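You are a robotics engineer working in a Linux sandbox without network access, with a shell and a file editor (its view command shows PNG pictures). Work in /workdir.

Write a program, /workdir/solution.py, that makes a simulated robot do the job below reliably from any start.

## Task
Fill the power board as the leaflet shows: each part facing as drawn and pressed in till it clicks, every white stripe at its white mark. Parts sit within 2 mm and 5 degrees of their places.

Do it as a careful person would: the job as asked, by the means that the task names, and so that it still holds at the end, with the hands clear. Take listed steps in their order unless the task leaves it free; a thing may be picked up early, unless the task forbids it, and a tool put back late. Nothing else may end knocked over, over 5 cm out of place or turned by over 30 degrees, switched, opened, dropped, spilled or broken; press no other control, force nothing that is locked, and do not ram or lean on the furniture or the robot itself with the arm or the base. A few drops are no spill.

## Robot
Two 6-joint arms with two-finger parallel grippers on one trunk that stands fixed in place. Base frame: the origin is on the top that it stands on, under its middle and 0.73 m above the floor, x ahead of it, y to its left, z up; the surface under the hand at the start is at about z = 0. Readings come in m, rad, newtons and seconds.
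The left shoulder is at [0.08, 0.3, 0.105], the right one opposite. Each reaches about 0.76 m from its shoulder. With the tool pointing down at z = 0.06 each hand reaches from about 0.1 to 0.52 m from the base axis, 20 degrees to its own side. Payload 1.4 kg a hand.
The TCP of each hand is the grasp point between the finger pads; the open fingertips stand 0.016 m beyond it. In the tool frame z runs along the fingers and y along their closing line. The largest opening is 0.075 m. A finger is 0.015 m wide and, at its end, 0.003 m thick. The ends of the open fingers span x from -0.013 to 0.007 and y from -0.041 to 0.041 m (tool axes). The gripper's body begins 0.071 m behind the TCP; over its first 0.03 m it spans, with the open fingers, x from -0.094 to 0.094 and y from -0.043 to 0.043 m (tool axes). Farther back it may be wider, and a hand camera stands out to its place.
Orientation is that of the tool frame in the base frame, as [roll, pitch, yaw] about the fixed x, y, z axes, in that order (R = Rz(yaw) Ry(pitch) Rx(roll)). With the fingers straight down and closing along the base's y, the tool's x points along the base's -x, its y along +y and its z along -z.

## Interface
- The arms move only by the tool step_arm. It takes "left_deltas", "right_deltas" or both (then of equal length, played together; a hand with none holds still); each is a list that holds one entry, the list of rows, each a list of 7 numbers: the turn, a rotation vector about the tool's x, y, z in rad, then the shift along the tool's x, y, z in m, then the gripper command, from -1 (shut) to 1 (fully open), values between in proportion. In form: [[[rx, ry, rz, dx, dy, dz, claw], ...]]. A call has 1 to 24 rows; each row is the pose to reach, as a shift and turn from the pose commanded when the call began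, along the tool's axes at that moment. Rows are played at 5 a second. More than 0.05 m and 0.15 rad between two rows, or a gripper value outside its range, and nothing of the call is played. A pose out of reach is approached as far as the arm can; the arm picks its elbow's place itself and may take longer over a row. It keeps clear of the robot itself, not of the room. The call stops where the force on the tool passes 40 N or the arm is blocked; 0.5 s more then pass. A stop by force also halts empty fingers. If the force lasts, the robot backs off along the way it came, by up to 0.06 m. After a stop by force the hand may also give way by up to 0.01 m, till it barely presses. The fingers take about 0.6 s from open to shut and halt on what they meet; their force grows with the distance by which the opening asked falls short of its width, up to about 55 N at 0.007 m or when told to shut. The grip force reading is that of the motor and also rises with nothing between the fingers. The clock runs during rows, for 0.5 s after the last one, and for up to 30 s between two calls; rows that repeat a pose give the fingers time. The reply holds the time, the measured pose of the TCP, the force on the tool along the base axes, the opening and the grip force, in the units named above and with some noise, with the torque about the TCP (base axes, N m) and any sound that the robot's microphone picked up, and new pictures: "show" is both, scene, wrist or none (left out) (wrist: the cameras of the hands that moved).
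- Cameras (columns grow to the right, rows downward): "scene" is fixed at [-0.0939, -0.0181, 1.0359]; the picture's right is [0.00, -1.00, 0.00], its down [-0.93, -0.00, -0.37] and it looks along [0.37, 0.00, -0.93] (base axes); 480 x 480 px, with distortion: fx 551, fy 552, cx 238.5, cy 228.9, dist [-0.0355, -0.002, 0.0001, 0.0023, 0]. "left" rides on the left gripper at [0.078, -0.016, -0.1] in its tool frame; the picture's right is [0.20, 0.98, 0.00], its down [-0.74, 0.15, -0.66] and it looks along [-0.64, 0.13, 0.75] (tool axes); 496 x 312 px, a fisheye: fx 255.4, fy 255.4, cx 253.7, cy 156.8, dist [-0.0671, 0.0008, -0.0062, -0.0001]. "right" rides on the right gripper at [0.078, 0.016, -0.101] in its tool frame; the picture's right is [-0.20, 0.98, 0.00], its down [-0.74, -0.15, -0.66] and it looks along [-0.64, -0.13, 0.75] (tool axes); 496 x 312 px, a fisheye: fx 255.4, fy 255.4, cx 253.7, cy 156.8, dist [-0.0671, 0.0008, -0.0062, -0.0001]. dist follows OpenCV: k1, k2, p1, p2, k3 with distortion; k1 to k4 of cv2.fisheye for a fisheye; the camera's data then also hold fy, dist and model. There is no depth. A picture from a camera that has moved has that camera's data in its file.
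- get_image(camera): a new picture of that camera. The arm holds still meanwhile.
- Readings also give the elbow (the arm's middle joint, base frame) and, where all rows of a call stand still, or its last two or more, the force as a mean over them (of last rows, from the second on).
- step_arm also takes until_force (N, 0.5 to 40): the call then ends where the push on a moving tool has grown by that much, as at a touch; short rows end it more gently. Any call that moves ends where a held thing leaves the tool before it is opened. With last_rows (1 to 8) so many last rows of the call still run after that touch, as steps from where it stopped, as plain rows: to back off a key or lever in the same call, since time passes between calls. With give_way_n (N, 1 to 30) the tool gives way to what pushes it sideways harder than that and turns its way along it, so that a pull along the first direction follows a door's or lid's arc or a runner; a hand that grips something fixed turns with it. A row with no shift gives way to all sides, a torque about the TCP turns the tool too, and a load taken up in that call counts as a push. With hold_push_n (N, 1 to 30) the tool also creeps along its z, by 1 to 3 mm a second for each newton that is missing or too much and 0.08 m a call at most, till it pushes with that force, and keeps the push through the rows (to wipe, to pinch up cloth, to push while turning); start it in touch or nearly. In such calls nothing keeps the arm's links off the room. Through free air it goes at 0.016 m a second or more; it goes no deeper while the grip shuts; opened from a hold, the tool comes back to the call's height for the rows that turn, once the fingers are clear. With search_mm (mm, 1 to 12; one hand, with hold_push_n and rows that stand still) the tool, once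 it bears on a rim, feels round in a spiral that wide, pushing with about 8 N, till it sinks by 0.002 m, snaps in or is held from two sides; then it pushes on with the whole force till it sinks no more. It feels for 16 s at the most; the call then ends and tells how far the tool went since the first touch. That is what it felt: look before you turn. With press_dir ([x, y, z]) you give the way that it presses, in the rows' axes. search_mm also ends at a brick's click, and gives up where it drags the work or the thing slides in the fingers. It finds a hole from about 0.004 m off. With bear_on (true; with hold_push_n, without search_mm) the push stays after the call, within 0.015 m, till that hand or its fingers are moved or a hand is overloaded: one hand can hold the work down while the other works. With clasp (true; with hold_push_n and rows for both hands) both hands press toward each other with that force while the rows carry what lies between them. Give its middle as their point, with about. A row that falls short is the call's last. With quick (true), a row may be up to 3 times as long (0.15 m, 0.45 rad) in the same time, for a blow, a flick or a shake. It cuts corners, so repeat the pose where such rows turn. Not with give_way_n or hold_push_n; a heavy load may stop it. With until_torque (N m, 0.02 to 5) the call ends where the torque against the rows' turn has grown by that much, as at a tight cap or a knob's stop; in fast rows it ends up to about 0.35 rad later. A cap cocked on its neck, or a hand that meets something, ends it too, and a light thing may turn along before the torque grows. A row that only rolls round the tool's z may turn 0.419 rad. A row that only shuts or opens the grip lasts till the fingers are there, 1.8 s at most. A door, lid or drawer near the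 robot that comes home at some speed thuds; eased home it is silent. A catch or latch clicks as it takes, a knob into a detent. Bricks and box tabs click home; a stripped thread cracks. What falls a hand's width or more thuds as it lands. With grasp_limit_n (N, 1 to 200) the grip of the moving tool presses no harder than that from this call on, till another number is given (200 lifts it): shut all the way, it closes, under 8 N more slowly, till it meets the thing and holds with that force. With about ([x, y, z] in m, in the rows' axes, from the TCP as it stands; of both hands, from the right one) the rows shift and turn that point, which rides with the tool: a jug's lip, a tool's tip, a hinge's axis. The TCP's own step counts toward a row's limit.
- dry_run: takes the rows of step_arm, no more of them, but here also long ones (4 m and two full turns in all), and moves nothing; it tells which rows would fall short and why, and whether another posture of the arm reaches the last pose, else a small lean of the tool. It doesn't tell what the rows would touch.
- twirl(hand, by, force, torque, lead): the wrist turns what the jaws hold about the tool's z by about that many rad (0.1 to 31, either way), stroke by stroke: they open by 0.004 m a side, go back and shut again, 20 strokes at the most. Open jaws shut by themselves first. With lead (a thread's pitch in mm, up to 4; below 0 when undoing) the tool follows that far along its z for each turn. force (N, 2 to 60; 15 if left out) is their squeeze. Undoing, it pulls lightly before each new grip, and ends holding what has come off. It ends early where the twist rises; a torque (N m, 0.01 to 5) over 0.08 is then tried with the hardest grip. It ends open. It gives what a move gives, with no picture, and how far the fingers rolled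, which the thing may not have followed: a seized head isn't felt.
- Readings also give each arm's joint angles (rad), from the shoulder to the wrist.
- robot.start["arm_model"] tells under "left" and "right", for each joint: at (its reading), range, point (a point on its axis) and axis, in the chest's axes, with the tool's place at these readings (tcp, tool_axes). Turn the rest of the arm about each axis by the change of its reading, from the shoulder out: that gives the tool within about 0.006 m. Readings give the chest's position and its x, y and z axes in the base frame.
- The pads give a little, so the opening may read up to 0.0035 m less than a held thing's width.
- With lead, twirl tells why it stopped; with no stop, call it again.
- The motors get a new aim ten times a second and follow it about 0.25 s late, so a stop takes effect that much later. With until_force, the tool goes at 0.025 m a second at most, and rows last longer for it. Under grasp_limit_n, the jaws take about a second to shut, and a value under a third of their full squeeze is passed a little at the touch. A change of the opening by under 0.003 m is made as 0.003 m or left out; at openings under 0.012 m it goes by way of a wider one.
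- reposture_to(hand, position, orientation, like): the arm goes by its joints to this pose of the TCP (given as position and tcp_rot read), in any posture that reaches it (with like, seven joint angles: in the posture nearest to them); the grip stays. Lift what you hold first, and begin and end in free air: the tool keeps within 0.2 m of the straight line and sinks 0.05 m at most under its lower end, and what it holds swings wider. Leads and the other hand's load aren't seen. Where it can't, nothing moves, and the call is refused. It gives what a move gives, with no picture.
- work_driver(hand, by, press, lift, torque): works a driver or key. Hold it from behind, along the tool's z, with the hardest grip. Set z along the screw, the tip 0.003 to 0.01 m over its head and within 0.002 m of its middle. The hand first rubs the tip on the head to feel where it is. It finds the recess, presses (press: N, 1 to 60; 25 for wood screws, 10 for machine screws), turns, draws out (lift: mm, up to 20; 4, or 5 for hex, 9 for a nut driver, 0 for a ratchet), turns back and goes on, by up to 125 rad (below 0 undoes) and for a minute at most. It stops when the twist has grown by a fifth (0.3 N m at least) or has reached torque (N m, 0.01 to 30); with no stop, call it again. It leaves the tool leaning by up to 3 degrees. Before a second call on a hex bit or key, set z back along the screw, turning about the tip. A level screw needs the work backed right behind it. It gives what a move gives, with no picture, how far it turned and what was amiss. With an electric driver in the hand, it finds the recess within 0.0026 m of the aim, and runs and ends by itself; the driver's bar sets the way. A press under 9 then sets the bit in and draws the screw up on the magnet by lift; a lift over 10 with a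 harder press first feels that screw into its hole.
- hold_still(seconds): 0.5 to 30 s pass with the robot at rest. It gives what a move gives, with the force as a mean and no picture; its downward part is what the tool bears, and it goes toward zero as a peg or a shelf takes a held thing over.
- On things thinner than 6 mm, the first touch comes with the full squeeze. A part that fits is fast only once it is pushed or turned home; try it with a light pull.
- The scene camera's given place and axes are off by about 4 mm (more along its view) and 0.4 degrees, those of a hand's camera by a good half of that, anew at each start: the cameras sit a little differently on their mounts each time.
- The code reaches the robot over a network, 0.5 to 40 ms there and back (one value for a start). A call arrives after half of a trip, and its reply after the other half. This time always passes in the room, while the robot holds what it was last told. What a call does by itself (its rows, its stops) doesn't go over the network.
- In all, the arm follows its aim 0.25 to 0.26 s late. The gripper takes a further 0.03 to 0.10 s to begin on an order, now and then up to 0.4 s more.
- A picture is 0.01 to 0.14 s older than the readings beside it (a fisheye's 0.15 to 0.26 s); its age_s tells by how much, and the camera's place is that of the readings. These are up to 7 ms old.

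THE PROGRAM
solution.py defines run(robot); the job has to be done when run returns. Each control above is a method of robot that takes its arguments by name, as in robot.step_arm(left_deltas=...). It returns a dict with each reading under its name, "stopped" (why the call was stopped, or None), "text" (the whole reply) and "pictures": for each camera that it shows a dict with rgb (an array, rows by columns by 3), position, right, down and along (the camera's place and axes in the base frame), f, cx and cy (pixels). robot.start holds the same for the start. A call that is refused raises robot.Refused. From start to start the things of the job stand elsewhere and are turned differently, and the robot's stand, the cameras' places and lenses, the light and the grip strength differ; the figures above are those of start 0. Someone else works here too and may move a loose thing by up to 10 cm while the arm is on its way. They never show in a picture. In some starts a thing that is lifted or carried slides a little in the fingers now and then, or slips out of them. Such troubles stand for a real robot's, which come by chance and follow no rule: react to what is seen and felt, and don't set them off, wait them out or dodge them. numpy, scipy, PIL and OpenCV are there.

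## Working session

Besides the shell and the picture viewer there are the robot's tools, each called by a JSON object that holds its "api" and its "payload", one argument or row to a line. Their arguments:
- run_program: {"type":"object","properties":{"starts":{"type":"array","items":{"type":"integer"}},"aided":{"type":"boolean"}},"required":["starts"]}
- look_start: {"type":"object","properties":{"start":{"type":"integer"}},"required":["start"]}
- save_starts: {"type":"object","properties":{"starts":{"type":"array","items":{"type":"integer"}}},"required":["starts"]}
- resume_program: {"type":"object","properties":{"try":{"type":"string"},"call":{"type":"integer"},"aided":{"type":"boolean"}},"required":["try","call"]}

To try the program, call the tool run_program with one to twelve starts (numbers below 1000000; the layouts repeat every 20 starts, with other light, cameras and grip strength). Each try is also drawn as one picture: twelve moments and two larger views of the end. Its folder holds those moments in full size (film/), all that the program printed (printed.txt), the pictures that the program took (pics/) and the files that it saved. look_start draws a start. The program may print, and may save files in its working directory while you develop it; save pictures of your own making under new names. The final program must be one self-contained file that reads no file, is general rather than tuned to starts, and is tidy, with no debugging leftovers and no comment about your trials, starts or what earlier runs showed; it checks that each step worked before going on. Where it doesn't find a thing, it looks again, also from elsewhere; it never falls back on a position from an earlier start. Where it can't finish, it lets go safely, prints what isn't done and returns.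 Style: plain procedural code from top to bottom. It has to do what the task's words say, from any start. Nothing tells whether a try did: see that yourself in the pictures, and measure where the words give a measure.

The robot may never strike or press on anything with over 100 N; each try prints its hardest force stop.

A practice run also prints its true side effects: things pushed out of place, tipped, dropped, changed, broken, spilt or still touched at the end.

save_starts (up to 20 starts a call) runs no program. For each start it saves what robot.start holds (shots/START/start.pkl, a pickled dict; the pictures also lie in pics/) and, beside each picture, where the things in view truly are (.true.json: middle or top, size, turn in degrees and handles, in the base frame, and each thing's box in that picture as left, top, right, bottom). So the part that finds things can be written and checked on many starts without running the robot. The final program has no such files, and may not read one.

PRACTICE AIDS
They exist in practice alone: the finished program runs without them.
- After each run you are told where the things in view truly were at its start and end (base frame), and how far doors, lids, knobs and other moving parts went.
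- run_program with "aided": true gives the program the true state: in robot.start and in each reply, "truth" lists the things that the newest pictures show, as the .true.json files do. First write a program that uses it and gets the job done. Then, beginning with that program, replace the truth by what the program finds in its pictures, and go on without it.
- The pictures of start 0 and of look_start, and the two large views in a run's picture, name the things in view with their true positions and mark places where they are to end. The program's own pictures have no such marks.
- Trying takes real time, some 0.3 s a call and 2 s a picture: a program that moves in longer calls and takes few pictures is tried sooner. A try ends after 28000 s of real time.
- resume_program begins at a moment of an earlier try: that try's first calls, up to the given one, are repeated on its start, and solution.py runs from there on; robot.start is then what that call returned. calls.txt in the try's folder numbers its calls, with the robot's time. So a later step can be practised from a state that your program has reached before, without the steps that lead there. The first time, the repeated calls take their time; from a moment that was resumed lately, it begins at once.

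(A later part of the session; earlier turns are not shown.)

View /workdir/v/a.png

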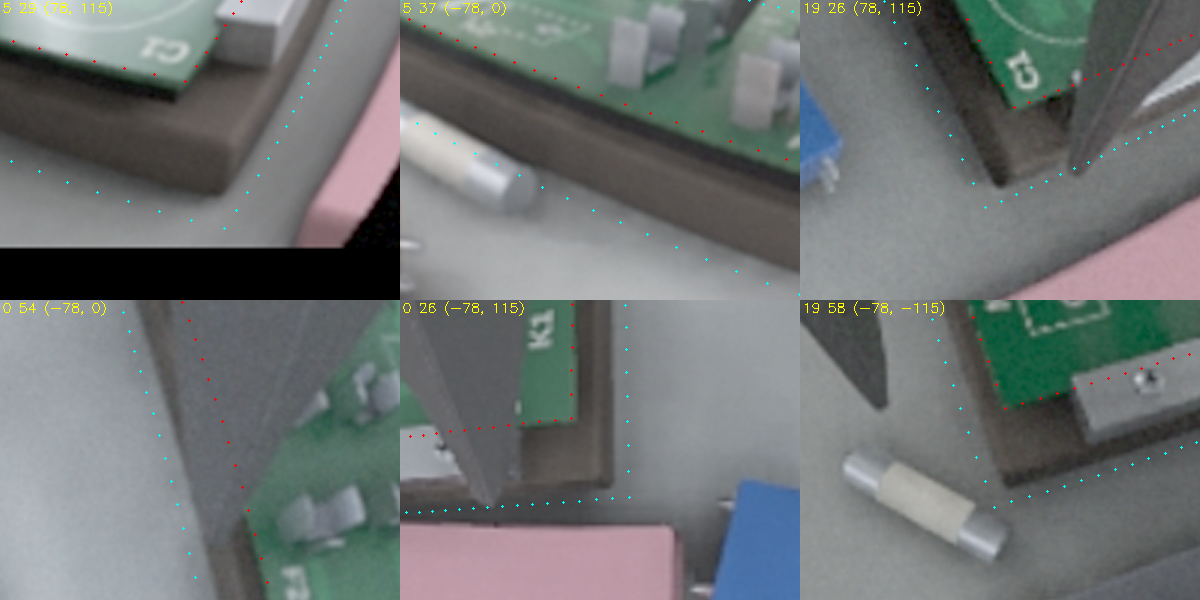

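```bash
cd /workdir; ls; wc -l src/*.py
```

```text
__pycache__
an1.py
ba.py
ba2.py
build.py
cal1.pkl
cal1.py
cal2.pkl
cal2.py
cal3.py
cal4.pkl
cam.py
carve.py
crops.py
dev.py
dry.py
ed.py
exp_insert.py
fake.py
fitdev.py
fits.pkl
fv.py
kin.py
lib.py
mosaic.png
obs.pkl
obs.py
ortho.py
pics
plan1.py
plot.py
runs
shots
show.py
sock.py
solution.py
src
start0
t1.py
t10.py
t11.py
t12.py
t13.py
t2.py
t3.py
t4.py
t5.py
t6.py
t7.py
t8.py
t9.py
tr.sh
truth.py
v
  213 src/00_head.py
  113 src/05_shapes.py
  172 src/10_board.py
  101 src/15_sight.py
  141 src/20_calib.py
  154 src/25_room.py
  208 src/30_motion.py
   94 src/40_things.py
  238 src/50_grasps.py
  116 src/60_handling.py
 1550 total
```

```bash
cd /workdir; cat src/00_head.py src/05_shapes.py
```

```text
"""Fills the power board: finds each part, turns it upright from hand to hand and presses it home."""
from functools import cache
from types import SimpleNamespace as Record

import cv2
import numpy as np
from scipy import ndimage
from scipy.linalg import block_diag
from scipy.spatial import ConvexHull
from scipy.spatial.transform import Rotation

MM = 0.001
HANDS = ("left", "right")
SIDE = {"left": 1, "right": -1}
OTHER = {"left": "right", "right": "left"}
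X, Y, Z = np.eye(3)
now = Record(base={hand: np.eye(4) for hand in HANDS})


# ---------------------------------------------------------------- geometry

def turn(vector):
    return cv2.Rodrigues(np.asarray(vector, float))[0]


def turn_vector(R):
    v = np.array([R[2, 1] - R[1, 2], R[0, 2] - R[2, 0], R[1, 0] - R[0, 1]]) / 2
    sine, cosine = np.linalg.norm(v), (np.trace(R) - 1) / 2
    if cosine < -0.95:
        return Rotation.from_matrix(R).as_rotvec()
    return v * np.arctan2(sine, cosine) / max(sine, 1e-12)


def turns(axis, angles):
    """Rotation matrices about one of the axes 0, 1, 2 for an array of angles."""
    i, j = (axis + 1) % 3, (axis + 2) % 3
    R = np.zeros(np.shape(angles) + (3, 3))
    R[..., axis, axis] = 1
    R[..., i, i] = R[..., j, j] = np.cos(angles)
    R[..., j, i] = np.sin(angles)
    R[..., i, j] = -R[..., j, i]
    return R


def pose(R=np.eye(3), p=(0, 0, 0)):
    R, p = np.asarray(R, float), np.asarray(p, float)
    M = np.zeros(np.broadcast_shapes(R.shape[:-2], p.shape[:-1]) + (4, 4))
    M[..., :3, :3], M[..., :3, 3], M[..., 3, 3] = R, p, 1
    return M


def shift(p):
    return pose(p=p)


def inverse(M):
    R = np.swapaxes(M[..., :3, :3], -1, -2)
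    return pose(R, -(R @ M[..., :3, 3:])[..., 0])


def carry(M, points):
    """Points moved by one pose or by each of a stack of poses."""
    moved = np.asarray(points) @ np.swapaxes(M[..., :3, :3], -1, -2)
    return moved + (M[:3, 3] if M.ndim == 2 else M[..., None, :3, 3])


def nudge(v):
    return pose(turn(v[:3]), v[3:])


def gap(A, B):
    """The turn and shift that lead from pose A to pose B, along A's axes."""
    D = inverse(A) @ B
    return np.r_[turn_vector(D[:3, :3]), D[:3, 3]]


def carry_nudge(M):
    """The matrix that takes a small nudge of a frame into the nudge of a pose M that rides on it."""
    R = M[:3, :3].T
    return np.block([[R, np.zeros((3, 3))], [R @ np.cross(np.eye(3), M[:3, 3]).T, R]])


def unit(v):
    v = np.asarray(v, float)
    return v / (np.linalg.norm(v, axis=-1, keepdims=True) + 1e-12)


def frame(z, x):
    z = unit(z)
    x = unit(x - z * np.sum(x * z, -1, keepdims=True))
    return np.stack(np.broadcast_arrays(x, np.cross(z, x), z), -1)


def grid(*values):
    """Every combination of the values, one array for each argument."""
    return [a.ravel() for a in np.meshgrid(*values, indexing="ij")]


# ---------------------------------------------------------------- arm kinematics

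LIMITS = np.array([[-2.583, 3.019], [-1.535, 2.059], [0.035, 3.054], [-1.535, 1.535], [0.035, 3.106], [-2.059, 2.059]])
UPPER_ARM, FOREARM, WRIST, TOOL = 0.264, np.array([0.245, 0, 0.06]), 0.074, np.array([0.044, 0, 0.16626])


def shoulder(hand):
    return np.array([0.06, 0.3 * SIDE[hand], 0.1048])


def links(hand, q):
    """The frames of the six joints and of the tool."""
    s, q = SIDE[hand], np.asarray(q)
    steps = [now.base[hand] @ pose(turns(2, -s * q[..., 0]), shoulder(hand)),
             pose(turns(1, q[..., 1]), [0.02, 0, 0]),
             pose(turns(1, q[..., 2] - np.pi / 2), [0, 0, UPPER_ARM]),
             pose(turns(1, q[..., 3]), FOREARM),
             pose(turns(2, s * (q[..., 4] - np.pi / 2)), [WRIST, 0, 0]),
             pose(turns(1, np.pi / 2) @ turns(2, -s * q[..., 5])),
             shift(TOOL)]
    frames = steps[:1]
    for step in steps[1:]:
        frames.append(frames[-1] @ step)
    return frames


def tool_pose(hand, q):
    return links(hand, q)[-1]


def joints_for(hand, G):
    """Joint angles for one tool pose or a stack of them; NaN out of reach."""
    s, G = SIDE[hand], inverse(now.base[hand]) @ G
    wrist = G[..., :3, 3] - G[..., :3, :3] @ TOOL - shoulder(hand)
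    heading = np.arctan2(wrist[..., 1], wrist[..., 0])
    R = turns(2, -heading) @ G[..., :3, :3]
    pitch, yaw = np.arctan2(-R[..., 2, 2], R[..., 0, 2]), np.arcsin(np.clip(R[..., 1, 2], -1, 1))
    pitch = np.where(pitch < -np.pi / 2, pitch + 2 * np.pi, pitch)
    out = np.hypot(wrist[..., 0], wrist[..., 1]) - 0.02 - WRIST * np.cos(pitch)
    up = wrist[..., 2] + WRIST * np.sin(pitch)
    span = np.hypot(out, up)
    cosine = (span ** 2 + UPPER_ARM ** 2 - FOREARM @ FOREARM) / (2 * span * UPPER_ARM)
    upper = np.arctan2(up, out) + np.arccos(np.where(abs(cosine) < 1, cosine, np.nan))
    fore = np.arctan2(up - UPPER_ARM * np.sin(upper), out - UPPER_ARM * np.cos(upper)) - np.arctan2(FOREARM[2], FOREARM[0])
    rest = np.swapaxes(turns(1, pitch) @ turns(2, yaw) @ turns(1, np.pi / 2), -1, -2) @ R
    roll = np.arctan2(rest[..., 1, 0], rest[..., 0, 0])
    return np.stack([-s * heading, np.pi / 2 - upper, upper - fore, pitch + fore, np.pi / 2 + s * yaw, -s * roll], -1)


def jacobian(hand, q, at):
    """How the joints turn and shift a frame that rides on the tool, along that frame's axes."""
    s, frames = SIDE[hand], links(hand, q)
    axes = np.array([k * F[:3, i] for F, i, k in zip(frames, (2, 1, 1, 1, 2, 2), (-s, 1, 1, 1, s, -s))])
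    arms = at[:3, 3] - np.array([F[:3, 3] for F in frames[:6]])
    return np.r_[(axes @ at[:3, :3]).T, (np.cross(axes, arms) @ at[:3, :3]).T]


# ---------------------------------------------------------------- cameras

def given_place(picture):
    return pose(frame(picture["along"], np.asarray(picture["right"])), picture["position"])


def project(lens, P):
    """Pixels of points that are given in the camera's frame."""
    k, x, y, z = lens["dist"], P[..., 0], P[..., 1], P[..., 2]
    if lens["model"] == "fisheye":
        r = np.hypot(x, y) + 1e-12
        t = np.arctan2(r, z)
        t2 = t * t
        s = np.where(t < 1.25, t * (1 + t2 * (k[0] + t2 * (k[1] + t2 * (k[2] + t2 * k[3])))), 9) / r
        x, y = s * x, s * y
    else:
        z = np.maximum(z, 1e-3)
        x, y = x / z, y / z
        r2 = np.minimum(x * x + y * y, 2)
        s = 1 + r2 * (k[0] + r2 * (k[1] + r2 * k[4]))
        x, y = x * s + 2 * k[2] * x * y + k[3] * (r2 + 2 * x * x), y * s + k[2] * (r2 + 2 * y * y) + 2 * k[3] * x * y
    return np.stack([lens["cx"] + lens["f"] * x, lens["cy"] + lens["fy"] * y], -1)


def rays(lens, pixels):
    """Unit directions, in the camera's frame, in which the pixels look."""
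    k = lens["dist"]
    x, y = (pixels[..., 0] - lens["cx"]) / lens["f"], (pixels[..., 1] - lens["cy"]) / lens["fy"]
    d = t = np.hypot(x, y) + 1e-12
    for _ in range(8):
        t2 = np.minimum(t * t, 1.8)
        t = d / (1 + t2 * (k[0] + t2 * (k[1] + (t2 * (k[2] + t2 * k[3]) if lens["model"] == "fisheye" else 0))))
    if lens["model"] != "fisheye":
        t = np.arctan(t)
    return np.stack([np.sin(t) * x / d, np.sin(t) * y / d, np.cos(t)], -1)


def pixel_jacobian(lens, P):
    """How the pixels of points in the camera's frame change as the points move."""
    here = project(lens, P)
    return np.stack([(project(lens, P + 1e-6 * axis) - here) / 1e-6 for axis in np.eye(3)], -1)


def motion_jacobian(points):
    """How points move under a small turn and shift of their frame."""
    J = np.zeros(points.shape + (6,))
    for i, axis in enumerate(np.eye(3)):
        J[..., i], J[..., 3 + i] = np.cross(axis, points), axis
    return J


def sample(image, pixels, how=cv2.INTER_LINEAR):
    """The image's values at an array of pixels; zero outside."""
    flat = np.asarray(pixels, np.float32).reshape(-1, 2)
    padded = np.zeros((len(flat) // 512 + 1, 512, 2), np.float32)
    padded.reshape(-1, 2)[:len(flat)] = flat
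    values = cv2.remap(image, padded, None, how).reshape((-1,) + image.shape[2:])
    return values[:len(flat)].reshape(pixels.shape[:-1] + image.shape[2:])


# ---------------------------------------------------------------- the parts (mm; they stand as on the board, front toward -x)

# Each paint's mean and spread of log(red / green), log(blue / green) and log(green / the bench's grey).
PAINTS = {"blue": (-0.44, 0.5, -0.65, 0.17, 0.13, 0.3), "navy": (-0.03, 0.19, -1.05, 0.05, 0.08, 0.4), "orange": (0.64, -0.66, -0.55, 0.12, 0.22, 0.28),
          "red": (0.95, 0.06, -1.1, 0.3, 0.08, 0.35), "yellow": (0.17, -0.92, -0.2, 0.05, 0.25, 0.3), "gold": (0.36, -0.4, -0.3, 0.15, 0.18, 0.28),
          "winding": (0.15, -0.35, -0.85, 0.32, 0.15, 0.4), "black": (0, 0.03, -1.3, 0.04, 0.06, 0.4), "white": (-0.01, 0.02, 0, 0.04, 0.06, 0.3),
          "cream": (0.03, -0.045, 0.12, 0.02, 0.025, 0.25), "metal": (-0.015, 0.03, -0.3, 0.03, 0.04, 0.42),
          "pink": (0.3, 0.1, -0.2, 0.06, 0.05, 0.25), "slate": (-0.01, 0.08, -0.7, 0.03, 0.04, 0.25)}


def box(paint, xs, ys, zs):
    return paint, np.stack(grid(xs, ys, zs), -1)


def rod(paint, axis, middle, radius, ends, sides=16, arc=(0, 360)):
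    """A round bar, or a slice of one, along an axis; middle holds its other two coordinates."""
    angle, along = grid(np.radians(np.linspace(*arc, sides + 1)), ends)
    return paint, np.insert(np.stack([np.cos(angle), np.sin(angle)], -1) * radius + middle, axis, along, 1)


def pins(*places):
    return [rod("metal", 2, place, 0.65, (-5, 0), 4) for place in places]


def rounded_box(paint, xs, ys, zs, radius):
    inner = box(paint, *[(low + radius, high - radius) for low, high in (xs, ys, zs)])[1]
    return paint, (inner[:, None] + radius * unit(np.stack(grid(*[(-1, 0, 1)] * 3), -1))).reshape(-1, 3)


SHAPES = {
    "fuse": [rod("cream", 1, (0, 5), 4.8, (-10, 10)), rod("metal", 1, (0, 5), 5.15, (-19, -10)), rod("metal", 1, (0, 5), 5.15, (10, 19))],
    "relay": [box("blue", (-8, 8), (-14.5, 14.5), (0, 22)), box("white", (-7, 7), (9.5, 13.3), (21, 22.2)), *pins((4, 10), (-4, 10), (0, -10))],
    "terminal block": [box("orange", (-8, 8), (-16, 16), (0, 20)), *pins((3, -10.16), (3, 0), (3, 10.16)),
                       *[rod("metal", 2, (2, y), 2.8, (19, 20.3), 8) for y in (-10.16, 0, 10.16)],
                       *[box("black", (-8.2, -7), (y - 3, y + 3), (4, 11)) for y in (-10.16, 0, 10.16)]],
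    "choke": [box("black", (-9, 9), (-16, 16), (0, 3)), rod("winding", 0, (0, 18.3), 14.6, (-6, 6), 20), rod("black", 0, (0, 18.3), 5, (-6.1, 6.1), 8), *pins((0, 9), (0, -9))],
    "transformer": [box("black", (-16, 16), (-21, 21), (0, 5)), box("black", (-8, 8), (-21, 21), (5, 38)),
                    rounded_box("yellow", (-15, 15), (-14.5, 14.5), (9, 32), 4), box("white", (-16.2, -12), (-4, 4), (0.5, 5.2)),
                    *pins((11, 7), (11, -7), (-11, 14), (-11, -14))],
    "control card": [box("red", (-0.8, 0.8), (-27, 27), (0, 40)), box("gold", (-1, 1), (-26, 26), (0.2, 7)),
                     box("metal", (-10, -0.8), (-17, 17), (13, 35))],
    "rectifier": [box("metal", (-8, -4), (-25, 25), (0, 40)), box("black", (-13, -8), (-15, 15), (1, 25)), *pins((6, 18), (6, -18), (-9, 0)),
                  *[box("metal", (-4, 13), (y - 0.8, y + 0.8), (0, 40)) for y in np.linspace(-24.2, 24.2, 9)]],
    "capacitor": [rod("navy", 2, (0, 0), 17.5, (0, 50), 24), rod("white", 2, (0, 0), 17.7, (1, 49.5), 4, (156, 204)),
                  rod("metal", 2, (0, 0), 13.5, (49, 50.2), 20), box("white", (-17.3, -11), (-6, 6), (49, 50.4)), *pins((5, 0), (-5, 0))],
    "pink pad": [box("pink", (-105, 105), (-60, 60), (0, 12))],
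    "grey pad": [box("slate", (-105, 105), (-60, 60), (0, 12))],
}


def solid(points):
    """The planes of a convex solid, its faces as triangles with their normals, and its edges with the normals beside them."""
    hull = ConvexHull(points)
    normals, edges = hull.equations[:, :3], []
    for face, (corners, neighbours) in enumerate(zip(hull.simplices, hull.neighbors)):
        edges += [[*points[np.delete(corners, k)], normals[face], normals[beside]] for k, beside in enumerate(neighbours)
                  if beside > face and normals[face] @ normals[beside] < 0.9999]
    return np.unique(hull.equations.round(7), axis=0), points[hull.simplices], normals, np.array(edges)


def hidden(model, points, eye):
    """Which points the part itself hides from the eye."""
    inside, pace = model.planes[:, :3] @ points.T + model.planes[:, 3:] + 0.00006, model.planes[:, :3] @ (eye - points).T + 1e-12
    enter = np.maximum.reduceat(np.where(pace < 0, -inside / pace, 0), model.starts)
    leave = np.minimum.reduceat(np.where(pace > 0, -inside / pace, 1), model.starts)
    return (enter < leave).any(0)


def showing_edges(model, eye):
    """Which edge points show from the eye: those of the outline and of sharp bends."""
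    facing = np.einsum("nkd,nd->nk", model.beside, unit(eye - model.edge)) > 0
    return ((facing[:, 0] != facing[:, 1]) | (facing.all(1) & model.sharp)) & ~hidden(model, model.edge, eye)


def sphere_points(count):
    k = np.arange(count) + 0.5
    z, angle = 1 - 2 * k / count, k * 2.39996
    return np.stack([np.sqrt(1 - z * z) * np.cos(angle), np.sqrt(1 - z * z) * np.sin(angle), z], -1)


SIGHT_LINES = sphere_points(150)


@cache
def model_of(kind):
    """Points on the part's skin and edges, and how much of each shows from every side."""
    chance, planes, skin, edge = np.random.default_rng(0), [], [], []
    corners = np.concatenate([points for _, points in SHAPES[kind]]) * MM
    low, high = corners.min(0), corners.max(0)
    size = np.linalg.norm(high - low)
    for paint, points in SHAPES[kind]:
        faces, triangles, normals, edges = solid(points * MM)
        planes.append(faces)
        areas = np.linalg.norm(np.cross(triangles[:, 1] - triangles[:, 0], triangles[:, 2] - triangles[:, 0]), axis=1) / 2
        count = int(np.clip(220 * areas.sum() / size ** 2, 12, 1500 / len(SHAPES[kind])))
        k = np.searchsorted(np.cumsum(areas), (np.arange(count) + 0.5) / count * areas.sum())
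        spots = np.einsum("nk,nkd->nd", chance.dirichlet([1.5] * 3, count), triangles[k])
        skin += [[*spot, *normal, areas.sum() / count, list(PAINTS).index(paint)] for spot, normal in zip(spots, normals[k])]
        for a, b, one, other in edges:
            length = np.linalg.norm(b - a)
            count = int(length / size * 22 + 0.7)
            edge += [[*a + (b - a) * (i + 0.5) / count, *unit(b - a), *one, *other, length / count] for i in range(count)]
    skin, edge = np.array(skin), np.array(edge)
    model = Record(kind=kind, corners=corners, low=low, high=high, middle=(low + high) / 2, size=size, planes=np.concatenate(planes),
                   starts=np.cumsum([0] + [len(p) for p in planes[:-1]]), skin=skin[:, :3], paint=skin[:, 7].astype(int), edge=edge[:, :3],
                   along=edge[:, 3:6], beside=edge[:, 6:12].reshape(-1, 2, 3), sharp=(edge[:, 6:9] * edge[:, 9:12]).sum(1) < 0.5)
    eyes = model.middle + 0.2 * SIGHT_LINES
    model.skin_shown = np.array([skin[:, 6] * (skin[:, 3:6] @ line).clip(0) * ~hidden(model, model.skin, eye) for line, eye in zip(SIGHT_LINES, eyes)])
    model.edge_shown = np.array([edge[:, 12] * np.linalg.norm(np.cross(model.along, line), axis=1) * showing_edges(model, eye)
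                                 for line, eye in zip(SIGHT_LINES, eyes)])
    return model
```

```bash
cd /workdir; cat src/10_board.py src/15_sight.py
```

```text
# ---------------------------------------------------------------- the board's print (mm; x away from the robot, y to the left)

BOARD_TOP = 0.021
HOLES = [(54, 83), (44, 83), (54, 38), (44, 38), (54, -7), (44, -7), (55, -54), (55, -90), (40, -72), (7, 82), (7, 68),
         (-15, 89), (-15, 61), (-2, 17), (-2, -1), (-49, 97), (-57, 97), (-53, 77), (-49, 54), (-57, 54), (-53, 34),
         (-52, -67.8), (-52, -78), (-52, -88.1)]
OUTLINES = [(49, -72, 14.8, 25.8), (-4, 75, 16.8, 21.8), (-2, 8, 9.8, 16.8), (-53, 87, 8.8, 15.3), (-53, 44, 8.8, 15.3),
            (-55, -78, 8.8, 16.8)]
WHITE_BARS = [(-23.5, 75, 2.1, 5), (-53, 105, 9, 1.9), (-53, 62, 9, 1.9)]
CIRCLES = [(49, 83), (49, 38), (49, -7)]
TRACKS = [(7.6, [(55, 95), (55, -54)]), (7.6, [(43, 95), (43, -30), (36, -40), (36, -72)]), (4.6, [(43, 82), (7, 82)]),
          (4.6, [(7, 68), (7, 40), (-2, 30), (-2, 17)]), (4.6, [(-2, -1), (-2, -20), (6, -26), (43, -26)]),
          (3.8, [(-15, 89), (-26, 97), (-49, 97)]), (3.8, [(-15, 61), (-26, 54), (-49, 54)]),
          (4.6, [(-53, 77), (-34, 68), (-34, 8)]), (4.6, [(-53, 34), (-53, 22), (-61, 12), (-61, 8)]),
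          (4.6, [(-34, -34), (-34, -70), (-42, -78), (-52, -78)]), (4.6, [(-61, -34), (-61, -50), (-52, -58), (-52, -68)])]
SMALL_CHIPS = [(16, -40 - 7 * i) for i in range(8)] + [(-2 - 5 * i, 36) for i in range(3)]
LETTERS = [(69, 103, 4), (69, 60, 4.3), (69, 15, 4.3), (67, -38, 6.8), (-16, 46, 4), (-17, 8, 4), (-20, -66, 9), (-28, -39, 4),
           (-68, -39, 4), (-67, 87, 4.5), (-67, 44, 4.5), (-69, -78, 9.5)]
PRINT_SPAN, PRINT_STEP = np.array([90, 130]), 0.5


def draw_print():
    """The board from above, as a colour picture."""
    fine = 4
    scale = fine / PRINT_STEP
    image = np.full((int(2 * PRINT_SPAN[0] * scale), int(2 * PRINT_SPAN[1] * scale), 3), 95, np.uint8)

    def at(points):
        return np.round(((PRINT_SPAN - np.array(points, float))[:, ::-1] * scale + (fine - 1) / 2) * 16).astype(np.int32)

    def fill(points, colour):
        cv2.fillPoly(image, [at(points)], colour, shift=4)

    def rectangle(x, y, dx, dy):
        return [(x - dx, y - dy), (x - dx, y + dy), (x + dx, y + dy), (x + dx, y - dy)]

    def arc(x, y, r, half=np.pi):
        return [(x - r * np.cos(a), y + r * np.sin(a)) for a in np.linspace(-half, half, 60)]

    def stroke(points, closed, colour, width):
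        cv2.polylines(image, [at(points)], closed, colour, int(width * scale), shift=4)

    white = (205, 210, 205)
    fill(rectangle(0, 0, 75, 110), (38, 88, 58))
    for width, points in TRACKS:
        stroke(points, False, (46, 114, 74), width)
    fill(rectangle(49, 97.2, 12, 2.2), (38, 88, 58))
    for x, y, dx, dy in OUTLINES:
        stroke(rectangle(x, y, dx, dy), True, white, 0.6)
    for bar in WHITE_BARS:
        fill(rectangle(*bar), white)
    for x, y in CIRCLES:
        stroke(arc(x, y, 18.3), True, white, 0.5)
        fill(arc(x, y, 23.5, 0.42) + arc(x, y, 11, 0.42)[::-1], white)
    for x, y in SMALL_CHIPS:
        fill(rectangle(x, y, 0.9, 1.7), (30, 36, 32))
    for x, y, dy in LETTERS:
        fill(rectangle(x, y, 2.4, dy), (120, 150, 130))
    for x, y in HOLES:
        fill(arc(x, y, 2.9), (175, 178, 175))
        fill(arc(x, y, 1.45), (25, 25, 25))
    for side in (-1, 1):
        fill(rectangle(0, side * 114, 60, 6.5), (120, 124, 130))
    fill(rectangle(-8, -66, 5, 31), (190, 186, 170))
    return cv2.resize(image, None, fx=1 / fine, fy=1 / fine, interpolation=cv2.INTER_AREA).astype(np.float32)


def print_marks():
    """Middle and half width of the places of the print that are matched in pictures."""
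    corners = [(x + i * dx, y + j * dy) for x, y, dx, dy in OUTLINES for i in (-1, 1) for j in (-1, 1) if y + j * dy < 100]
    wedges = [(x - r, y + j * w) for x, y in CIRCLES for r, w in ((21.5, 9), (12, 4)) for j in (-1, 1)]
    crossings = [(x + 6 * i, y + 17.5 * j) for x, y in CIRCLES for i in (-1, 1) for j in (-1, 1)]
    others = [(-23.5, 75), (7, 40), (-2, -20), (-34, 68), (-34, 54), (-42, -76), (-60, -50), (16, -47), (16, -75), (-7, 36)]
    return [(x, y, 4) for x, y in HOLES + corners + wedges] + [(x, y, 6) for x, y in crossings + others]


PRINT, MARKS = draw_print(), print_marks()
PRINT_GREY = PRINT[..., :2].mean(-1)


def from_above(lens, image, camera, span, step):
    """The image as it lies on the plane z = 0 of the frame in which the camera's pose is given."""
    rows, columns = np.round(2 * np.array(span) / step).astype(int)
    xs, ys = np.meshgrid(*[top - step * (4 * np.arange(-1, n // 4 + 2) + 1.5) for top, n in zip(span, (rows, columns))], indexing="ij")
    pixels = project(lens, carry(inverse(camera), np.stack([xs, ys, 0 * xs], -1).reshape(-1, 3) * MM)).reshape(xs.shape + (2,))
    return cv2.remap(image, cv2.resize(pixels.astype(np.float32), None, fx=4, fy=4)[4:rows + 4, 4:columns + 4], None, cv2.INTER_LINEAR)


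def greenness(rgb):
    return np.clip((rgb[..., 1] - np.maximum(rgb[..., 0], rgb[..., 2])) / (rgb[..., 1] + 10), -0.05, 0.3)


def print_search(view, camera, reach, headings, heights):
    """The camera's pose over the board at which the green of the picture best matches the board, and that match."""
    wanted = cv2.resize(greenness(PRINT), None, fx=0.25, fy=0.25, interpolation=cv2.INTER_AREA)
    green, best = cv2.GaussianBlur(greenness(view.rgb), (0, 0), 0.7), (-1, camera)
    for heading, height in zip(*grid(headings, heights)):
        trial = pose(turn(heading * Z), height * Z) @ camera
        match = cv2.matchTemplate(from_above(view.lens, green, trial, PRINT_SPAN + reach, 2), wanted, cv2.TM_CCOEFF_NORMED)
        if match.max() > best[0]:
            cell = np.unravel_index(match.argmax(), match.shape)
            best = match.max(), shift(np.r_[2 * np.array(cell) - reach, 0] * MM) @ trial
    return best


def print_matches(view, camera, reach):
    """Marks of the print that are found within reach (mm) of where they are expected: points, pixels, quality."""
    above = from_above(view.lens, view.grey, camera, PRINT_SPAN, PRINT_STEP)
    free = from_above(view.lens, view.free, camera, PRINT_SPAN, PRINT_STEP)
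    w, found = int(reach / PRINT_STEP), []
    for x, y, half in MARKS:
        r, c, h = *np.round((PRINT_SPAN - (x, y)) / PRINT_STEP).astype(int), int(half / PRINT_STEP)
        point = np.r_[PRINT_SPAN - np.array([r, c]) * PRINT_STEP, 0] * MM
        line = camera[:3, 3] - point
        grain = np.linalg.norm(line) / view.lens["f"] / (PRINT_STEP * MM) / np.sqrt(max(unit(line)[2], 0.01))
        if min(r, c) < h + w or free[r - h:r + h + 1, c - h:c + h + 1].min() < 0.9 or grain > 6:
            continue
        patch = cv2.GaussianBlur(PRINT_GREY[r - h - 6:r + h + 7, c - h - 6:c + h + 7], (0, 0), 0.65 * grain)[6:-6, 6:-6]
        match = cv2.matchTemplate(above[r - h - w:r + h + w + 1, c - h - w:c + h + w + 1], patch, cv2.TM_CCOEFF_NORMED)
        i, j = np.unravel_index(match.argmax(), match.shape)
        if match[i, j] > 0.75 and 0 < i < match.shape[0] - 1 and 0 < j < match.shape[1] - 1:
            off = np.array([i - w + peak(*match[i - 1:i + 2, j]), j - w + peak(*match[i, j - 1:j + 2]), 0])
            found.append([*point, *project(view.lens, carry(inverse(camera), point - off * PRINT_STEP * MM)), match[i, j]])
    found = np.array(found).reshape(-1, 6)
    return found[:, :3], found[:, 3:5], found[:, 5]


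def peak(before, at, after):
    """Where the top of a parabola through three values lies."""
    return (before - after) / (2 * (before + after - 2 * at) - 1e-9)


def fit_camera(lens, camera, spread, points, pixels, quality):
    """The camera's pose from matched points and an expected pose; the points' information, their pull and their number."""
    fitted, trust = camera, np.linalg.inv(spread)
    noise = 0.12 + 1.2 * (1 - quality)
    for tolerance in (1000, 30, 12, 8, 5, 3, 2, 2, 2):
        seen = carry(inverse(fitted), points)
        miss = (pixels - project(lens, seen)) / noise[:, None]
        weight = 1 / (1 + (miss ** 2).sum(1) / tolerance ** 2) ** 2
        J = -pixel_jacobian(lens, seen) @ motion_jacobian(seen) / noise[:, None, None]
        told = np.einsum("n,nai,naj->ij", weight, J, J)
        pull = np.einsum("n,nai,na->i", weight, J, miss)
        fitted = fitted @ nudge(np.linalg.solve(told + trust, pull + trust @ gap(fitted, camera)))
    return fitted, told, trust @ gap(camera, fitted), int((weight > 0.3).sum())


def register(view, camera, spread):
    """Fits the camera's pose over the board to the print, from an expected pose with the given covariance."""
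    J = motion_jacobian(inverse(camera)[:3, 3])
    doubt = np.sqrt(np.trace(J @ spread @ J.T)) / MM
    best, starts, reaches, leeway = (camera, np.zeros((6, 6)), np.zeros(6), 0), [camera], (3.5, 1.5), spread
    if (from_above(view.lens, greenness(view.rgb), camera, PRINT_SPAN, 4) > 0.12).mean() < (0.15 if doubt > 4 else 0.02):
        return best
    if doubt > 4:
        reach = 2 * int(min(doubt + 4, 25))
        found = print_search(view, camera, reach, np.arange(-2, 3) * reach / 1200, np.array([-1, 0, 1]) * reach / 4000)[1]
        around = np.array([(0, 0, 0), (1, 1, 0), (-1, -1, 0), (1, -1, 0), (-1, 1, 0)]) * 0.006
        starts = [shift(step) @ start for step in around for start in (found, camera)]
        reaches, leeway = (6, 4, 2.5, 1.5), np.diag([0.06] * 3 + [0.02] * 3) ** 2
    for start in starts:
        result = (start,)
        for reach in reaches:
            result = fit_camera(view.lens, start, leeway, *print_matches(view, result[0], reach))
        miss = gap(camera, result[0])
        if result[3] > best[3] and miss @ np.linalg.solve(spread, miss) < 150 and (doubt <= 4 or result[3] >= 18):
            best = result
        if best[3] >= 30:
            break
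    return best


# ---------------------------------------------------------------- finding a part's pose in a picture

def prepare(view):
    """Adds to a view how well each pixel fits each paint, and the way its edges run."""
    view.log = np.log(cv2.GaussianBlur(view.rgb, (0, 0), 0.5) + 8)
    tone = np.stack([view.log[..., 0] - view.log[..., 1], view.log[..., 2] - view.log[..., 1], view.log[..., 1]], -1)
    few = tone[::3, ::3].reshape(-1, 3)
    grey = few[(abs(few[:, :2]).max(1) < 0.22) & (few[:, 2] >= np.percentile(few[:, 2], 55))]
    view.tone = tone - np.float32(np.median(grey, 0) if len(grey) > 50 else [0, 0, 4.9])
    width, counts = np.float32([0.04, 0.04, 0.12]), (80, 80, 40)
    cells = np.ravel_multi_index(tuple(np.moveaxis((view.tone / width + (40, 40, 28)).astype(int), -1, 0)), counts, mode="clip")
    usual = ndimage.gaussian_filter(np.bincount(cells.ravel(), minlength=np.prod(counts)).reshape(counts) / cells.size / width.prod(), 0.8)
    view.usual, view.fits = np.log(usual + 0.03).astype(np.float32).ravel()[cells], {}
    smooth = cv2.GaussianBlur(view.log, (0, 0), 0.6)
    gx, gy = cv2.Sobel(smooth, cv2.CV_32F, 1, 0) / 8, cv2.Sobel(smooth, cv2.CV_32F, 0, 1) / 8
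    xx, yy, xy = (gx * gx).sum(-1), (gy * gy).sum(-1), (gx * gy).sum(-1)
    view.grain = cv2.GaussianBlur(np.stack([yy - xx, -2 * xy], -1) / (xx + yy + 0.005)[..., None], (0, 0), 0.7)


def paint_fit(view, paint):
    """The log odds, for each pixel, that it shows this paint."""
    if paint not in view.fits:
        mean, spread = np.float32(PAINTS[paint]).reshape(2, 3)
        odds = -0.5 * (((view.tone - mean) / spread) ** 2).sum(-1) - np.log(15.75 * spread.prod()) - view.usual
        view.fits[paint] = np.clip(odds, -2, 3)
    return view.fits[paint]


def in_sight(view, points):
    """The pixels of points in the camera's frame, and whether nothing known stands before them."""
    pixels = project(view.lens, points)
    return pixels, sample(view.depth, pixels, cv2.INTER_NEAREST) > np.sqrt((points * points).sum(-1)) - 0.002


def likeness(view, model, poses, stride=1):
    """How well the picture shows the part at each of the poses, by colours and by edges, and how much of it is in sight."""
    M = (inverse(view.camera) @ poses).astype(np.float32)
    side = ((inverse(M)[:, :3, 3] - model.middle) @ SIGHT_LINES.T).argmax(1)
    used = np.flatnonzero(model.skin_shown[np.unique(side)].any(0))[::stride]
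    pixels, seen = in_sight(view, carry(M, model.skin[used].astype(np.float32)))
    area, colours = model.skin_shown[:, used][side], 0
    for paint in np.unique(model.paint[used]):
        own = model.paint[used] == paint
        colours += (sample(paint_fit(view, list(PAINTS)[paint]), pixels[:, own]) * area[:, own] * seen[:, own]).sum(1)
    colours, share = colours / area.sum(1).mean(), (area * seen).sum(1) / area.sum(1)
    used = np.flatnonzero(model.edge_shown[np.unique(side)].any(0))[::stride]
    pixels, seen = in_sight(view, carry(M, model.edge[used].astype(np.float32)))
    way = unit(project(view.lens, carry(M, (model.edge + model.along * MM)[used].astype(np.float32))) - pixels)
    grain, length = sample(view.grain, pixels), model.edge_shown[:, used][side]
    edges = grain[..., 0] * (way[..., 0] ** 2 - way[..., 1] ** 2) + grain[..., 1] * 2 * way[..., 0] * way[..., 1]
    return colours / 3 + (edges * length * seen).sum(1) / length.sum(1), share


def nudges(v):
    return pose(Rotation.from_rotvec(v[:, :3]).as_matrix(), v[:, 3:])


def best_near(views, model, start, spread, rounds=5, count=120):
    """The pose round the start (covariance along the part's axes) that the pictures show best, by drawing and narrowing."""
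    trust, mean, scatter = np.linalg.inv(spread), np.zeros(6), spread
    for _ in range(rounds):
        v = mean + now.chance.normal(size=(count, 6)) @ np.linalg.cholesky(scatter).T
        v[0] = mean
        scores = sum(likeness(view, model, start @ nudges(v), 2)[0] for view in views) / len(views) - 0.004 * ((v @ trust) * v).sum(1)
        best = v[np.argsort(-scores)[:count // 10]]
        mean, scatter = best.mean(0), 0.8 * np.cov(best.T) + 0.12 * scatter
    return start @ nudge(mean)


def edge_misses(view, model, M, reach):
    """For the part's edges: how far (pixels) the picture's edges lie from them, how that depends on the pose, and how clear they are."""
    shown = showing_edges(model, inverse(M)[:3, 3])
    points, along = model.edge[shown], model.along[shown]
    pixels, seen = in_sight(view, carry(M, points))
    by_point = pixel_jacobian(view.lens, carry(M, points)) @ M[:3, :3]
    across = unit((by_point @ along[..., None])[..., 0])[:, ::-1] * [1, -1]
    steps = np.arange(-reach - 1, reach + 1.1, 0.5)
    spots = pixels[:, None, None] + steps[:, None, None] * across[:, None, None] + np.array([-1, 0, 1])[:, None] * (across[:, ::-1] * [1, -1])[:, None, None]
    strip = sample(view.rgb, spots, cv2.INTER_CUBIC).mean(2)
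    slope = np.linalg.norm(strip[:, 2:] - strip[:, :-2], axis=-1) / (strip.mean((1, 2))[:, None] + 30)
    tops = (slope[:, 1:-1] >= slope[:, 2:]) & (slope[:, 1:-1] > slope[:, :-2])
    k, n = (tops * np.sqrt(slope[:, 1:-1]) * np.exp(-(steps[2:-2] / reach) ** 2)).argmax(1) + 1, np.arange(len(points))
    miss = steps[k + 1] + 0.5 * np.clip(peak(slope[n, k - 1], slope[n, k], slope[n, k + 1]), -1, 1)
    clear = tops[n, k - 1] * np.clip(slope[n, k] / 0.15 - 0.2, 0, 1) * seen
    return miss, np.einsum("na,nai->ni", across, by_point @ motion_jacobian(points)), clear


def fit_edges(view, model, start, spread, first=None):
    """The part's pose from its edges and from an expected pose; also what the picture alone tells, as information."""
    trust, fitted = np.linalg.inv(spread), start if first is None else first
    for reach in (3, 3, 2, 2, 1.5):
        miss, J, clear = edge_misses(view, model, inverse(view.camera) @ fitted, reach)
        step = np.zeros(6)
        for _ in range(3):
            weight = clear / (1 + ((miss - J @ step) / (0.45 * reach)) ** 2) ** 2 / 0.8 ** 2
            told = J.T * weight @ J
            step = np.linalg.solve(told + trust, J.T * weight @ miss + trust @ gap(fitted, start))
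        fitted = fitted @ nudge(step)
    return fitted, told
```

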